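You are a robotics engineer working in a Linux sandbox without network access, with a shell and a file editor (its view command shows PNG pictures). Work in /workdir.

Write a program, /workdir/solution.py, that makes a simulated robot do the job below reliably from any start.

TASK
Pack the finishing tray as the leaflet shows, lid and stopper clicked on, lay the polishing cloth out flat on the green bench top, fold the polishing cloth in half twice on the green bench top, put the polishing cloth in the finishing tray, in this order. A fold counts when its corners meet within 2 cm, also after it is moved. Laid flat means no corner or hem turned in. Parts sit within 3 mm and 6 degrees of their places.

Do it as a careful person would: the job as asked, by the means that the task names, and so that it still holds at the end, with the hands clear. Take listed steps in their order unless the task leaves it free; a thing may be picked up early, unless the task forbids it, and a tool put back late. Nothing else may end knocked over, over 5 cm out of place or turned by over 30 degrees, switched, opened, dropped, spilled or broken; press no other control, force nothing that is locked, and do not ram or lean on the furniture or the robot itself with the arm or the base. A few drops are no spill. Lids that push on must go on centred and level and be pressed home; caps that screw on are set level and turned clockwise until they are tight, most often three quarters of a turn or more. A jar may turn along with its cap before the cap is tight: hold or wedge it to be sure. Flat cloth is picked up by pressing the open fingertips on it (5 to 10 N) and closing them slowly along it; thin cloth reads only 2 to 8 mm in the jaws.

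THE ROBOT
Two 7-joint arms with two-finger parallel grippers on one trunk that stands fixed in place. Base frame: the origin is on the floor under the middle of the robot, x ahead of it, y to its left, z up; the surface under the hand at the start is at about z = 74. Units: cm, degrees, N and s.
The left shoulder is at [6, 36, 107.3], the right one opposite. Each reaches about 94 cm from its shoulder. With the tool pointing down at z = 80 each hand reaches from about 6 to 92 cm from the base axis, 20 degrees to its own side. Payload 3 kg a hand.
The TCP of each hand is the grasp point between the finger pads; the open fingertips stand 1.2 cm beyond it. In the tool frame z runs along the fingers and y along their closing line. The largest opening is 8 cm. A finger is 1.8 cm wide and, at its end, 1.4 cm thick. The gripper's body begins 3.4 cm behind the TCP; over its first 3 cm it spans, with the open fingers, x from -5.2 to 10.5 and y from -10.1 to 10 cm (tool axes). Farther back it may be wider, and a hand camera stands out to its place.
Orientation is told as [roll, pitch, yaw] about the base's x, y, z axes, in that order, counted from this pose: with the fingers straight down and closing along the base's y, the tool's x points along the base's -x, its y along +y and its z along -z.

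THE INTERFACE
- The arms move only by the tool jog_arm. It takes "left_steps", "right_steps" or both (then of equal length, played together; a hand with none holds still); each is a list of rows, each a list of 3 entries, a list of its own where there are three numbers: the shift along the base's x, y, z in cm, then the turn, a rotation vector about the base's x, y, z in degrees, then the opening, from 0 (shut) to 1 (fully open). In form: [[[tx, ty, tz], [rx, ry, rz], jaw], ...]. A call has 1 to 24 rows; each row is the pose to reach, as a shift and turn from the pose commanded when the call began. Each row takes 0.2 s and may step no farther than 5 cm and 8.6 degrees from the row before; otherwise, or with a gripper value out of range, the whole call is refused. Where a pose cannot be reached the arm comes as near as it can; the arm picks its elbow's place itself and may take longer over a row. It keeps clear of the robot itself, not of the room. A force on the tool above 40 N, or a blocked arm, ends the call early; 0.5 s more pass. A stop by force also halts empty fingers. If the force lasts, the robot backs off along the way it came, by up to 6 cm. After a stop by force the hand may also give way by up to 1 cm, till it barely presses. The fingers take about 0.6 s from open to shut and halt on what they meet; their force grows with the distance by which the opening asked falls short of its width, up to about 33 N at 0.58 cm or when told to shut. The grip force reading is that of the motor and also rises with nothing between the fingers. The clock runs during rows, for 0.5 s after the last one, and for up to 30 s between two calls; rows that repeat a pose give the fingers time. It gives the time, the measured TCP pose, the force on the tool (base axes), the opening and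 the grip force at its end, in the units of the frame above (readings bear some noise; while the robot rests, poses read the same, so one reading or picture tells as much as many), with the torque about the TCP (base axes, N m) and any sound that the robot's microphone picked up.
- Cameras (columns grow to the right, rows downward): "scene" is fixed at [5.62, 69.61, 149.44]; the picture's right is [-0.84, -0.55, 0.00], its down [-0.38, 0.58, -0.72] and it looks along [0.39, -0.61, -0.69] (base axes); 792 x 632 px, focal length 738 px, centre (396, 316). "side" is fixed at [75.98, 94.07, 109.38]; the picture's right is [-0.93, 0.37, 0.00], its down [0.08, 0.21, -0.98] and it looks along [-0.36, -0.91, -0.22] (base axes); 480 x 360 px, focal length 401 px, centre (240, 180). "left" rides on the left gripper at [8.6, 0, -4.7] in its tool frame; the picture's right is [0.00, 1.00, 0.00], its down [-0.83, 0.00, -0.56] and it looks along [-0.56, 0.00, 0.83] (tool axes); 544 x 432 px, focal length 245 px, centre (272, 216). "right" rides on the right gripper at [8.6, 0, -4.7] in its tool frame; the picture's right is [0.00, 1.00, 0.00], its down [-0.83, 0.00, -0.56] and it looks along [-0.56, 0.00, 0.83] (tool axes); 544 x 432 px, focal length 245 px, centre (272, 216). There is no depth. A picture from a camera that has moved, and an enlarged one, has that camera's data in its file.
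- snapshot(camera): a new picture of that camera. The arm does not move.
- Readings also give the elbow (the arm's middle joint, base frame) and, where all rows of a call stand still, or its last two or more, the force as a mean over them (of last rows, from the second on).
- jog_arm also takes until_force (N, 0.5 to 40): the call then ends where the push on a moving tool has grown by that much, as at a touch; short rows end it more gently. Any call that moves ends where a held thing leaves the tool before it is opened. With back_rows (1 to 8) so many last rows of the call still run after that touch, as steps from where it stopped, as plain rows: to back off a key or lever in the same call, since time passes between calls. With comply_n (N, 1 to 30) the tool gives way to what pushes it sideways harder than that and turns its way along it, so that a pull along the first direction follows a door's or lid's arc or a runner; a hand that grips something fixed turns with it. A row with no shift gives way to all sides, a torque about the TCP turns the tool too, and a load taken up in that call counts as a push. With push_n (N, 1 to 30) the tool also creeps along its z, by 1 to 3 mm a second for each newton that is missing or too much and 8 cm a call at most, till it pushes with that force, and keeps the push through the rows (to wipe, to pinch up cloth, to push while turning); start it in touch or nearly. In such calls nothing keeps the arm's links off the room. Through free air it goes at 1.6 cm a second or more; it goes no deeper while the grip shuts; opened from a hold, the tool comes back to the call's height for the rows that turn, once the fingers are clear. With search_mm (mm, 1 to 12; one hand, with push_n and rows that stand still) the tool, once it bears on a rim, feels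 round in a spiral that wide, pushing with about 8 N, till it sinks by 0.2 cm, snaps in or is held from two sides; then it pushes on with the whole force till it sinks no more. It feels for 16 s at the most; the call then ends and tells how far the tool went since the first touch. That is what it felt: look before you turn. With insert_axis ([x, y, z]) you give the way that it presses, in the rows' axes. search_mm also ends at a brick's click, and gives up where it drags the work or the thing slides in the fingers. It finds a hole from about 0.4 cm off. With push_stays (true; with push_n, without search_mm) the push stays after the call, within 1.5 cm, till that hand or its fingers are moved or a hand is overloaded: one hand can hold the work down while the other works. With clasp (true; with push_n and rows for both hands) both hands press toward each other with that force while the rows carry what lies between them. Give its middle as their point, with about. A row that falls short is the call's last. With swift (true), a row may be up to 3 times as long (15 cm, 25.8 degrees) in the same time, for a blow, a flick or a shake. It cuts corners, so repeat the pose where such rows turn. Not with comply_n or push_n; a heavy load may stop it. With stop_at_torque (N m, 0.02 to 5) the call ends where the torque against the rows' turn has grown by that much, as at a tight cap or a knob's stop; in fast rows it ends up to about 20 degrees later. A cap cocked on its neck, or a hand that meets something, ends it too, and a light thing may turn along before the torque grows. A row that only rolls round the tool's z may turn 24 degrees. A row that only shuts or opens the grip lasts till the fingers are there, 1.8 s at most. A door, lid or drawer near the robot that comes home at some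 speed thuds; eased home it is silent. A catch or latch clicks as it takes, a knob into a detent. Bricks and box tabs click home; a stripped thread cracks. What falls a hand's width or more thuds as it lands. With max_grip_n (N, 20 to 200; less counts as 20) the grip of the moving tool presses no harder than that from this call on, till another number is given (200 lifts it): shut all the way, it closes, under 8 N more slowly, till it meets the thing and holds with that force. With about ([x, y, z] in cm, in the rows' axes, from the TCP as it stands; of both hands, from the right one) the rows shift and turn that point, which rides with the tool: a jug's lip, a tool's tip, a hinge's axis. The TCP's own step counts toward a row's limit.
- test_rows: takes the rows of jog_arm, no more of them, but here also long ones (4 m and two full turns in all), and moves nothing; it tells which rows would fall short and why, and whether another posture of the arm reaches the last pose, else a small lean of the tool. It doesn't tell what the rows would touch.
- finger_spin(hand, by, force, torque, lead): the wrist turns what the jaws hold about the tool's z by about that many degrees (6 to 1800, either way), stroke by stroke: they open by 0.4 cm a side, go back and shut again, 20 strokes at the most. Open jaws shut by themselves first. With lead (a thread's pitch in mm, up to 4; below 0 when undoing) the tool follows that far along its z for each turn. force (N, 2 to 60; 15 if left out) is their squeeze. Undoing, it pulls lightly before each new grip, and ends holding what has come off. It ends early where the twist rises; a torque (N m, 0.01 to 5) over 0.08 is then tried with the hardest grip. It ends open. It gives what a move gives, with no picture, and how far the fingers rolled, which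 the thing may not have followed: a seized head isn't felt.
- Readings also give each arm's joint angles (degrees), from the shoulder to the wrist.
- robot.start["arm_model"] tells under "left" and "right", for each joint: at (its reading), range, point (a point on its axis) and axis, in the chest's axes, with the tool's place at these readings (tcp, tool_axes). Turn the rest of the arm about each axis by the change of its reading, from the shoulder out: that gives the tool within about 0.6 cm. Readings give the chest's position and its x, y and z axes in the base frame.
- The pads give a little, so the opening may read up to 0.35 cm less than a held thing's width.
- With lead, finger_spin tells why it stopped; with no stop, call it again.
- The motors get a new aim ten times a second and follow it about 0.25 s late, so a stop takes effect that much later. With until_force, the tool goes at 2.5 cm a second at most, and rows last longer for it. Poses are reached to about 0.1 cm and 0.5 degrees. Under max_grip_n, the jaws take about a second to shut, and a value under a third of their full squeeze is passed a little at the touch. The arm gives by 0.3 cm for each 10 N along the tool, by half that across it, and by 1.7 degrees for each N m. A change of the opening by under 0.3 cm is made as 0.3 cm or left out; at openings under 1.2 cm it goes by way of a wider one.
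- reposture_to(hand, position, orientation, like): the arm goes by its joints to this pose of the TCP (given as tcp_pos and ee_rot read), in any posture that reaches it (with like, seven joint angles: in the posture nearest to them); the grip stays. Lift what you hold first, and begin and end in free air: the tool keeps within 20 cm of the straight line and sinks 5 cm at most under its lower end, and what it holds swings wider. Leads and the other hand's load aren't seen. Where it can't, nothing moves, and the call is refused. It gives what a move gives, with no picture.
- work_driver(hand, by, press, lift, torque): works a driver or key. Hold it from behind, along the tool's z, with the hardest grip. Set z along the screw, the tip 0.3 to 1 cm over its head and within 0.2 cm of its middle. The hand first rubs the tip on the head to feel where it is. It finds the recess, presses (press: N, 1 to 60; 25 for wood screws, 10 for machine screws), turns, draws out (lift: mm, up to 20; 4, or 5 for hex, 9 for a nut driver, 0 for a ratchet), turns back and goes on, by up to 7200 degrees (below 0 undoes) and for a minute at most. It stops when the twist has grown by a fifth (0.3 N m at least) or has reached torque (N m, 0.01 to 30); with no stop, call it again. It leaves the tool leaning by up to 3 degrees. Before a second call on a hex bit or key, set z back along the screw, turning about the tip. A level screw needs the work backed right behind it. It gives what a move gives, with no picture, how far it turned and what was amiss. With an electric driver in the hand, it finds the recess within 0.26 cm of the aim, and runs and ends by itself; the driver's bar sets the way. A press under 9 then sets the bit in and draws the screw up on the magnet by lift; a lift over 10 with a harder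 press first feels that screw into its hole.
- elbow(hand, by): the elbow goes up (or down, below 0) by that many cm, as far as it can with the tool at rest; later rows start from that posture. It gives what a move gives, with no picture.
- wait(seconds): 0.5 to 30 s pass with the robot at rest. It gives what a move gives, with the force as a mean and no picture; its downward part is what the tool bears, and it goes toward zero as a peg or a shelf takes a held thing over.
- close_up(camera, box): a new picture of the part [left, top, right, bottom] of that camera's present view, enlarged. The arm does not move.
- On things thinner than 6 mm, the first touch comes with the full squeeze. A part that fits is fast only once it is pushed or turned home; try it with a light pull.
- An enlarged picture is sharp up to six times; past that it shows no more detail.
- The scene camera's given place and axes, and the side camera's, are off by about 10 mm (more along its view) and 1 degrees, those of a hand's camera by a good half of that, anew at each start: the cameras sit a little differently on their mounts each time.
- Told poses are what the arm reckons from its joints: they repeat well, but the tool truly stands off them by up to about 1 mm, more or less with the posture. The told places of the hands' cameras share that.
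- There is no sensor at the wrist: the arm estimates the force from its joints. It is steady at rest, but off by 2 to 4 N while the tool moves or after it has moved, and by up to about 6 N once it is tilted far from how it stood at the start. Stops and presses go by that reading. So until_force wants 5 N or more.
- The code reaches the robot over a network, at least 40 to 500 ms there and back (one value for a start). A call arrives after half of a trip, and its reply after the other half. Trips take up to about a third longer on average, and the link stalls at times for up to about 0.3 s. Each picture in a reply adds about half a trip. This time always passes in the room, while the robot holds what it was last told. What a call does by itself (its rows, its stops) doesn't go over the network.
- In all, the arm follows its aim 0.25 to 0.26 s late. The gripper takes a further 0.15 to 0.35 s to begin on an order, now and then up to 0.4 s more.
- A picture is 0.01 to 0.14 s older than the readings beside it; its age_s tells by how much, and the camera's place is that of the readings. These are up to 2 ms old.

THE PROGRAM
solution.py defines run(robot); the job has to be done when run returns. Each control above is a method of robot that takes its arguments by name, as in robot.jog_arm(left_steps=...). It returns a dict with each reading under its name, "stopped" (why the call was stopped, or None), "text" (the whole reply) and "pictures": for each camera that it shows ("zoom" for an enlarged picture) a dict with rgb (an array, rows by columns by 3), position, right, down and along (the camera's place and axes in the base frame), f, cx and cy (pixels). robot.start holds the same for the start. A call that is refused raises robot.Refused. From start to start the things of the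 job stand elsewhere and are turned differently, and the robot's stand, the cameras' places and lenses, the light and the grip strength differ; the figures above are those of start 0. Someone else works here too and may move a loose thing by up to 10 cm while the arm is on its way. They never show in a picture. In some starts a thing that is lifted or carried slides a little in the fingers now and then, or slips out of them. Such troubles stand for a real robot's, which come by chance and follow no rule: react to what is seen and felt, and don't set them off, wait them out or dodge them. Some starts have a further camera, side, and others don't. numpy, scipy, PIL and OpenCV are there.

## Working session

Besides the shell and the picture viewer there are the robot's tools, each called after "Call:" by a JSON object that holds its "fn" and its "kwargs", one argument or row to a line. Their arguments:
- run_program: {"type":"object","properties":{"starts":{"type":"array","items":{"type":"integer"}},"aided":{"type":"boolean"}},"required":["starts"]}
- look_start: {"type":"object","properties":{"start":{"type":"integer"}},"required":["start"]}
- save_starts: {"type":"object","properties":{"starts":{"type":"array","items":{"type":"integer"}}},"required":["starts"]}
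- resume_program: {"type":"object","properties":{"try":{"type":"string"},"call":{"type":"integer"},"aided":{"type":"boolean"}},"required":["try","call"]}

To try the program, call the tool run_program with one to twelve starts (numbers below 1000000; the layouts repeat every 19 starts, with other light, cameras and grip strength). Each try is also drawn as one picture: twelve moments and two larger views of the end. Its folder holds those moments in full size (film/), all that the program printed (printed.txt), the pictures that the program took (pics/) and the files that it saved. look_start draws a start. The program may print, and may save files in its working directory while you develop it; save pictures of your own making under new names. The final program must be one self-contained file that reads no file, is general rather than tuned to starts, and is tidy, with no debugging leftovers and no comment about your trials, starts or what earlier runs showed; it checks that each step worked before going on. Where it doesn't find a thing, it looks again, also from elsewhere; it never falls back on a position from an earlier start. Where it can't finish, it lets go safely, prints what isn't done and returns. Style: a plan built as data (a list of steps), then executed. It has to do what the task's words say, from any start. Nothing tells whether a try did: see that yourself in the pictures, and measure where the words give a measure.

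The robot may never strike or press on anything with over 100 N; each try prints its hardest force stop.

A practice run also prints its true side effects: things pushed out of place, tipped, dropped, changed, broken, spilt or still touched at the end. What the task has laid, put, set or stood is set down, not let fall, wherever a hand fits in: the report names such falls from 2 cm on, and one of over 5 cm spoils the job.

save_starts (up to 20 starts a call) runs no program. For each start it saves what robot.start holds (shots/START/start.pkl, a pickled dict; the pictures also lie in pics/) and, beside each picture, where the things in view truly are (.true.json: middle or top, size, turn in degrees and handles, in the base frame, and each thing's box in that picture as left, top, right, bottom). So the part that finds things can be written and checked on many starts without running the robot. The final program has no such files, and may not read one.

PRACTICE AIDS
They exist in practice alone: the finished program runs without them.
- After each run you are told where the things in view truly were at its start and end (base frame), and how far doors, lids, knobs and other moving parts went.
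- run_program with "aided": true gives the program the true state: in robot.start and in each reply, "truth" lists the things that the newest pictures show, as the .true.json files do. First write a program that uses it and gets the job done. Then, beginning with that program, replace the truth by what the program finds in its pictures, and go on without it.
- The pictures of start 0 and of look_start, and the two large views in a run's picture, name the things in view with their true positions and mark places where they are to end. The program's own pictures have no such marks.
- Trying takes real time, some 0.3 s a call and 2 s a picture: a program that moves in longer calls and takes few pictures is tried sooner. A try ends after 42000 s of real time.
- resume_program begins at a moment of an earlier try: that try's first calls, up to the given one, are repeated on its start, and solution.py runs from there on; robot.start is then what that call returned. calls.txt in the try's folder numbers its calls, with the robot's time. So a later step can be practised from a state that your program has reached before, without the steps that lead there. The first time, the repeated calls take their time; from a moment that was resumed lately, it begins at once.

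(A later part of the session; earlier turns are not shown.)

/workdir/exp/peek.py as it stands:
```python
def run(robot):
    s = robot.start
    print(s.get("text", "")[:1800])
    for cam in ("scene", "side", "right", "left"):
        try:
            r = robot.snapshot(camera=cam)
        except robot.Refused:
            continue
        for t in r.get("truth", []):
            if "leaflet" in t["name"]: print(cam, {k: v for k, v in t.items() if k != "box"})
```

```bash
cd /workdir && cp final_b.py solution.py; cat runs/204_start2021/log.txt | cut -c1-300
```

```text
-22.447809072452678 -4.7752287324385065 1 {'left': Pinch(cost=np.float64(4.5867218710826725), position=array([50.23, 16.56, 75.3 ]), axes=array([[-0.08,  1.  ,  0.  ],
       [ 1.  ,  0.08,  0.  ],
       [ 0.  ,  0.  , -1.  ]]), opening=4.2, inside=np.float64(6.1), drift=0.0), 'right': Pinch(cost=np.float64(10.378191156900296), position=array([51.88, -5.84, 75.59]), axes=array([[ 0.66, -0.65,  0.38],
       [-0.56, -0.76, -0.32],
       [ 0.5 ,  0.  , -0.87]]), opening=4.2, inside=np.float64(5.28492424049175), drift=0.0)}
poses [('left', array([50.2, 16.6, 75.3]), -85, array([ 0.,  0., -1.])), ('right', array([51.9, -5.8, 75.6]), 140, array([ 0.38, -0.32, -0.87]))]
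#2  t=784 (3s) l [47.14, 22.56, 101.06] [0, 0, -85] w4.20 F[-1.3, -0.2, -1.1] e-17 r [48.76, -11.87, 101.05] [0, 30, 140] w4.16 F[0.3, 1.0, -0.3] e0  
   J [131.3, 34.7, -116.0, 142.7, 36.3, 59.9, -94.9] [36.7, -6.9, 0.0, 138.8, -40.2, 48.4, -75.6]
   leaflet {'centre': [66.1, -18.1, 87.3], 'yaw': -93.0, 'tilt': 0, 'foot_top_z': [74.0, 100.5]}
joints left [131.3, 34.7, -116.0, 142.7, 36.3, 59.9, -94.9]
#4 reposture_to t=788 (2s) l [47.11, 22.59, 101.02] [0, 0, -85] w4.20 F[-1.2, -1.7, -0.5] e1  
   J [22.5, -15.2, -4.3, 144.9, -1.5, 50.5, -65.9] [36.7, -6.9, 0.0, 138.8, -40.2, 48.4, -75.6]
   leaflet {'centre': [66.1, -18.1, 87.3], 'yaw': -93.0, 'tilt': 0, 'foot_top_z': [74.0, 100.5]}
UNWOUND left [22.5, -15.2, -4.3, 144.9, -1.5, 50.5, -65.9]
joints right [36.7, -6.9, 0.0, 138.8, -40.2, 48.4, -75.6]
#6  t=791 (1s) l [50.23, 16.54, 85.0] [0, 0, -86] w4.20 F[-1.4, 0.0, -1.5] e-0 r [51.88, -5.86, 85.01] [0, 30, 140] w4.16 F[0.5, 0.2, 1.4] e1  
   J [25.0, 12.6, -1.2, 140.8, 0.5, 26.7, -62.2] [41.0, 21.1, -3.0, 127.6, -52.4, 36.7, -57.2]
   leaflet {'centre': [66.1, -18.1, 87.3], 'yaw': -93.0, 'tilt': 0, 'foot_top_z': [74.0, 100.5]}
joints [25.0, 12.6, -1.2, 140.8, 0.5, 26.7, -62.2] [41.0, 21.1, -3.0, 127.6, -52.4, 36.7, -57.2]
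#8  t=793 (1s) l [50.26, 16.5, 76.84] [0, 0, -85] w4.20 F[-0.5, -0.3, -0.2] e-0 r [51.86, -5.83, 77.08] [0, 30, 140] w4.16 F[-1.2, 1.7, 2.2] e2  
   J [24.3, 25.7, -0.4, 138.4, 0.7, 16.0, -61.8] [42.2, 32.6, -5.1, 123.3, -58.9, 31.9, -48.8]
   leaflet {'centre': [66.1, -18.1, 87.3], 'yaw': -93.0, 'tilt': 0, 'foot_top_z': [74.0, 100.5]}
#10  t=795 (3s) l [50.23, 16.59, 75.43] [0, 0, -85] w4.20 F[-0.8, -0.4, 0.3] e-0 stopped in row 5 (left hand): TOUCH was asked; the commanded pose now lies on the  
   J [24.2, 28.0, -0.4, 138.0, 0.5, 13.7, -61.8] [42.2, 32.5, -5.1, 123.3, -58.9, 31.9, -48.8]
   leaflet {'centre': [66.1, -18.1, 87.3], 'yaw': -93.0, 'tilt': 0, 'foot_top_z': [74.0, 100.5]}
#12  t=797 (3s) r [51.89, -5.84, 75.68] [0, 30, 140] w4.16 F[0.8, 2.2, 1.5] e2  
   J [24.2, 28.0, -0.4, 138.0, 0.5, 13.7, -61.8] [42.5, 34.6, -5.7, 122.4, -60.4, 30.4, -46.8]
   leaflet {'centre': [66.1, -18.1, 87.3], 'yaw': -93.0, 'tilt': 0, 'foot_top_z': [74.0, 100.5]}
#14  t=804 (16s) l [50.3, 16.54, 75.41] [0, 0, -85] w0.19 F[-0.1, 0.3, 6.0] e-0  
   J [24.1, 28.1, -0.3, 137.9, 0.3, 13.5, -61.7] [42.5, 34.7, -5.7, 122.4, -60.4, 30.4, -46.8]
   leaflet {'centre': [66.1, -18.1, 87.3], 'yaw': -93.0, 'tilt': 0, 'foot_top_z': [74.0, 100.5]}
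#16  t=814 (27s) r [52.1, -5.89, 75.57] [0, 30, 140] w0.18 F[-0.4, 2.5, 9.6] e2  
   J [24.0, 28.1, -0.2, 137.9, 0.3, 13.5, -61.7] [42.1, 34.9, -5.5, 122.1, -60.0, 30.3, -47.1]
   leaflet {'centre': [66.1, -18.1, 87.3], 'yaw': -93.0, 'tilt': 0, 'foot_top_z': [74.0, 100.5]}
pinch left stretch 41 tare -0.2 z 0.11 w 0.19 right stretch 46 tare 2.2 z -0.02 w 0.18
#18  t=815 (3s) l [50.22, 16.54, 77.59] [0, 0, -85] w0.19 F[-0.3, -3.0, -2.0] e-0 r [52.06, -6.03, 77.75] [0, 30, 140] w0.18 F[-0.4, 2.9, -2.8] e2  
   J [23.8, 24.3, 0.0, 139.1, 0.1, 16.3, -61.6] [41.3, 31.5, -4.6, 123.8, -58.3, 31.8, -49.6]
   leaflet {'centre': [66.1, -18.1, 87.3], 'yaw': -93.0, 'tilt': 0, 'foot_top_z': [74.0, 100.5]}
pinched 0.19 0.18
#20  t=820 (12s) l [38.45, 11.38, 117.04] [0, 0, -90] w0.19 F[-0.4, -2.5, -1.6] e-2 r [38.55, -11.28, 116.9] [0, 30, 135] w0.18 F[-0.5, 3.0, 0.1] e-1  
   J [29.5, -28.0, 6.4, 132.0, 3.1, 75.6, -55.7] [45.8, -27.3, 3.8, 134.3, -28.7, 77.0, -78.3]
   leaflet {'centre': [66.1, -18.1, 87.3], 'yaw': -93.0, 'tilt': 0, 'foot_top_z': [74.0, 100.5]}
```

```bash
cd /workdir && cp exp/peek.py solution.py
```

```text
(no output)
```

Call:
{"fn": "resume_program", "kwargs": {
  "try": "203_start2021",
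  "call": 362,
  "aided": true
}}

```text
start 2021: the program ran to its end; ended at 811 s after 4 calls; force stops 0; side effects: polishing cloth is still touched; picture: runs/205_start2021/film.png
truly, at the start (base frame, cm): wax tin middle [29.3, -3.5, 76.0], turned -31.0 degrees; teak oil bottle middle [46.2, 30.6, 78.1], turned -26.0 degrees; cork rubbing block middle [35.7, 16.3, 75.8], turned -70.0 degrees; wax tin lid middle [26.8, 17.4, 74.6], turned 5.0 degrees; bottle stopper middle [38.8, -3.5, 75.2], turned 30.0 degrees; polishing cloth middle [60.0, 20.0, 75.9], its own corners [[54.3, 25.5, 74.1], [48.6, 17.0, 74.4], [67.7, 13.7, 74.1], [64.4, 28.4, 74.1]], 25% lying open; green bench top top [48.5, -10.0, 74.0], turned -90.0 degrees; finishing tray top [33.5, -43.0, 74.6], turned -90.0 degrees; leaflet middle [66.1, -18.1, 87.3], turned -93.0 degrees; finishing tray middle [37.0, -43.0, 75.4], turned -90.0 degrees
truly, at the end (base frame, cm): wax tin middle [47.9, -35.7, 77.2], turned -40.0 degrees; teak oil bottle middle [47.7, -43.5, 79.3], turned -71.0 degrees; cork rubbing block middle [47.6, -51.0, 77.0], turned -91.0 degrees; wax tin lid middle [47.9, -35.7, 79.0], turned 7.0 degrees; bottle stopper middle [47.7, -43.5, 83.4], turned -6.0 degrees; polishing cloth middle [41.3, 3.6, 74.3], its own corners [[51.3, 20.5, 74.0], [25.5, 15.8, 74.9], [31.9, -13.6, 74.1], [56.2, -10.1, 74.7]], 76% lying open; green bench top top [48.5, -10.0, 74.0], turned -90.0 degrees; finishing tray top [33.1, -43.0, 74.6], turned -91.0 degrees; leaflet middle [66.1, -18.1, 87.3], turned -93.0 degrees; finishing tray middle [36.6, -43.1, 75.4], turned -91.0 degrees
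time_s: 810.1
left_tcp_pos: [50.09, 18.56, 75.42]
left_ee_rot: [0.2, 0.0, -85.5]
left_wrist_force: [-0.4, -3.7, 4.2]
left_torque: [0.27, -0.2, -0.25]
left_grip_width: 0.22
left_grasp_force: 29.3
left_joint angles: [22.3, 27.3, -0.5, 139.5, 0.7, 13.0, -64.3]
left_elbow: [26.2, 27.8, 131.58]
right_tcp_pos: [54.99, -6.75, 75.52]
right_ee_rot: [0.3, -15.0, 4.8]
right_wrist_force: [-0.9, 4.1, 8.7]
right_torque: [-0.07, -0.29, 0.03]
right_grip_width: 0.44
right_grasp_force: 8.4
right_joint angles: [31.8, 35.8, -4.4, 126.0, -35.8, 5.4, 59.1]
right_elbow: [27.71, -23.31, 128.1]
right joints allow a turn about the tool's z of: [140.0, -290.0]
chest position: [-0.03, 0.01, 107.3]
chest axes: [[1.0, 0.0, 0.0003], [0.0, 1.0, 0.0], [-0.0003, 0.0, 1.0]]
scene {'name': 'leaflet', 'centre': [66.1, -18.1, 87.3], 'size': [42.0, 19.3, 26.5], 'yaw': -93.0, 'tilt': 0, 'foot_top_z': [74.0, 100.5]}
side {'name': 'leaflet', 'centre': [66.1, -18.1, 87.3], 'size': [42.0, 19.3, 26.5], 'yaw': -93.0, 'tilt': 0, 'foot_top_z': [74.0, 100.5]}
right {'name': 'leaflet', 'centre': [66.1, -18.1, 87.3], 'size': [42.0, 19.3, 26.5], 'yaw': -93.0, 'tilt': 0, 'foot_top_z': [74.0, 100.5]}
left {'name': 'leaflet', 'centre': [66.1, -18.1, 87.3], 'size': [42.0, 19.3, 26.5], 'yaw': -93.0, 'tilt': 0, 'foot_top_z': [74.0, 100.5]}
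```

```bash
cd /workdir && cp final_b.py solution.py
```

```text
(no output)
```

```bash
cd /workdir && sed -i 's/for cam in ("scene", "side", "right", "left")/for cam in ("scene", "side")/' exp/peek.py && cp exp/peek.py solution.py
```

```text
(no output)
```

Call:
{"fn": "resume_program", "kwargs": {
  "try": "203_start2021",
  "call": 364,
  "aided": true
}}

```text
start 2021: the program ran to its end; ended at 814 s after 2 calls; force stops 0; side effects: polishing cloth is still touched; picture: runs/206_start2021/film.png
truly, at the start (base frame, cm): wax tin middle [29.3, -3.5, 76.0], turned -31.0 degrees; teak oil bottle middle [46.2, 30.6, 78.1], turned -26.0 degrees; cork rubbing block middle [35.7, 16.3, 75.8], turned -70.0 degrees; wax tin lid middle [26.8, 17.4, 74.6], turned 5.0 degrees; bottle stopper middle [38.8, -3.5, 75.2], turned 30.0 degrees; polishing cloth middle [60.0, 20.0, 75.9], its own corners [[54.3, 25.5, 74.1], [48.6, 17.0, 74.4], [67.7, 13.7, 74.1], [64.4, 28.4, 74.1]], 25% lying open; green bench top top [48.5, -10.0, 74.0], turned -90.0 degrees; finishing tray top [33.5, -43.0, 74.6], turned -90.0 degrees; leaflet middle [66.1, -18.1, 87.3], turned -93.0 degrees; finishing tray middle [37.0, -43.0, 75.4], turned -90.0 degrees
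truly, at the end (base frame, cm): wax tin middle [47.9, -35.7, 77.2], turned -40.0 degrees; teak oil bottle middle [47.7, -43.5, 79.3], turned -71.0 degrees; cork rubbing block middle [47.6, -51.0, 77.0], turned -91.0 degrees; wax tin lid middle [47.9, -35.7, 79.0], turned 7.0 degrees; bottle stopper middle [47.7, -43.5, 83.4], turned -6.0 degrees; polishing cloth middle [41.5, 3.4, 74.9], its own corners [[51.3, 20.2, 76.4], [25.6, 15.8, 74.9], [32.5, -14.0, 74.1], [57.2, -8.7, 74.1]], 75% lying open; green bench top top [48.5, -10.0, 74.0], turned -90.0 degrees; finishing tray top [33.1, -43.0, 74.6], turned -91.0 degrees; leaflet middle [66.9, -18.0, 87.3], turned -95.0 degrees; finishing tray middle [36.6, -43.1, 75.4], turned -91.0 degrees
time_s: 813.9
left_tcp_pos: [50.02, 18.48, 77.55]
left_ee_rot: [0.1, -0.2, -85.7]
left_wrist_force: [-0.9, -6.2, -1.8]
left_torque: [0.21, -0.18, -0.17]
left_grip_width: 0.22
left_grasp_force: 29.3
left_joint angles: [21.9, 23.6, -0.2, 140.7, 0.6, 15.5, -64.5]
left_elbow: [24.7, 28.5, 132.98]
right_tcp_pos: [54.86, -6.8, 77.58]
right_ee_rot: [0.1, -15.0, 4.8]
right_wrist_force: [-1.3, 5.2, -0.9]
right_torque: [-0.21, -0.16, -0.04]
right_grip_width: 0.19
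right_grasp_force: 29.0
right_joint angles: [30.6, 32.4, -2.8, 127.6, -34.9, 7.5, 57.6]
right_elbow: [26.81, -24.21, 129.6]
left joints allow a turn about the tool's z of: [190.0, -230.0]
right joints allow a turn about the tool's z of: [140.0, -290.0]
chest position: [-0.01, 0.01, 107.3]
chest axes: [[1.0, 0.0, 0.0], [0.0, 1.0, 0.0], [0.0, 0.0, 1.0]]
scene {'name': 'leaflet', 'centre': [66.9, -18.0, 87.3], 'size': [42.0, 19.3, 26.5], 'yaw': -95.0, 'tilt': 0, 'foot_top_z': [74.0, 100.5]}
side {'name': 'leaflet', 'centre': [66.9, -18.0, 87.3], 'size': [42.0, 19.3, 26.5], 'yaw': -95.0, 'tilt': 0, 'foot_top_z': [74.0, 100.5]}
```

Call:
{"fn": "resume_program", "kwargs": {
  "try": "203_start2021",
  "call": 365,
  "aided": true
}}

```text
start 2021: the program ran to its end; ended at 819 s after 2 calls; force stops 0; side effects: polishing cloth is still touched; picture: runs/207_start2021/film.png
truly, at the start (base frame, cm): wax tin middle [29.3, -3.5, 76.0], turned -31.0 degrees; teak oil bottle middle [46.2, 30.6, 78.1], turned -26.0 degrees; cork rubbing block middle [35.7, 16.3, 75.8], turned -70.0 degrees; wax tin lid middle [26.8, 17.4, 74.6], turned 5.0 degrees; bottle stopper middle [38.8, -3.5, 75.2], turned 30.0 degrees; polishing cloth middle [60.0, 20.0, 75.9], its own corners [[54.3, 25.5, 74.1], [48.6, 17.0, 74.4], [67.7, 13.7, 74.1], [64.4, 28.4, 74.1]], 25% lying open; green bench top top [48.5, -10.0, 74.0], turned -90.0 degrees; finishing tray top [33.5, -43.0, 74.6], turned -90.0 degrees; leaflet middle [66.1, -18.1, 87.3], turned -93.0 degrees; finishing tray middle [37.0, -43.0, 75.4], turned -90.0 degrees
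truly, at the end (base frame, cm): wax tin middle [47.9, -35.7, 77.2], turned -40.0 degrees; teak oil bottle middle [47.7, -43.5, 79.3], turned -71.0 degrees; cork rubbing block middle [47.6, -51.0, 77.0], turned -91.0 degrees; wax tin lid middle [47.9, -35.7, 79.0], turned 7.0 degrees; bottle stopper middle [47.7, -43.5, 83.4], turned -6.0 degrees; polishing cloth middle [37.3, -1.8, 104.5], its own corners [[39.7, 14.2, 115.3], [38.1, 13.0, 89.0], [36.4, -17.7, 88.9], [39.9, -15.3, 113.1]], 14% lying open; green bench top top [48.5, -10.0, 74.0], turned -90.0 degrees; finishing tray top [33.1, -43.0, 74.6], turned -91.0 degrees; leaflet middle [66.9, -18.0, 87.3], turned -95.0 degrees
time_s: 818.2
left_tcp_pos: [38.31, 12.9, 116.62]
left_ee_rot: [0.1, -0.5, -90.2]
left_wrist_force: [-1.0, -7.1, -2.5]
left_torque: [0.11, -0.08, -0.09]
left_grip_width: 0.22
left_grasp_force: 29.3
left_joint angles: [28.2, -29.8, 5.9, 134.1, 3.4, 75.3, -57.7]
left_elbow: [-2.0, 39.3, 138.78]
right_tcp_pos: [38.5, -12.93, 117.07]
right_ee_rot: [0.2, -15.1, 0.3]
right_wrist_force: [-0.1, 8.5, 0.7]
right_torque: [-0.29, -0.14, -0.08]
right_grip_width: 0.19
right_grasp_force: 29.0
right_joint angles: [28.5, -37.3, 8.8, 142.3, -3.8, 62.3, 37.1]
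right_elbow: [-5.69, -40.91, 137.4]
left joints allow a turn about the tool's z of: [210.0, -230.0]
right joints allow a turn about the tool's z of: [140.0, -290.0]
chest position: [0.02, 0.02, 107.3]
chest axes: [[1.0, 0.0, -0.0002], [0.0, 1.0, -0.0001], [0.0002, 0.0001, 1.0]]
scene {'name': 'leaflet', 'centre': [66.9, -18.0, 87.3], 'size': [42.0, 19.3, 26.5], 'yaw': -95.0, 'tilt': 0, 'foot_top_z': [74.0, 100.5]}
side {'name': 'leaflet', 'centre': [66.9, -18.0, 87.3], 'size': [42.0, 19.3, 26.5], 'yaw': -95.0, 'tilt': 0, 'foot_top_z': [74.0, 100.5]}
```

```bash
cd /workdir && cp final_b.py solution.py
```

```text
(no output)
```

```bash
cd /workdir && cmp solution.py runs/203_start2024/solution.py && python3 -m py_compile solution.py && echo "solution.py is the tested file" && wc -l solution.py && grep -nE '^(import|from) ' solution.py
```

```text
solution.py is the tested file
2471 solution.py
6:from dataclasses import dataclass, replace
7:from functools import partial
8:from itertools import combinations, cycle, product
9:from typing import Callable
11:import numpy as np
12:import cv2
13:from scipy import ndimage, optimize
14:from scipy.spatial import KDTree
15:from scipy.spatial.transform import Rotation
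```

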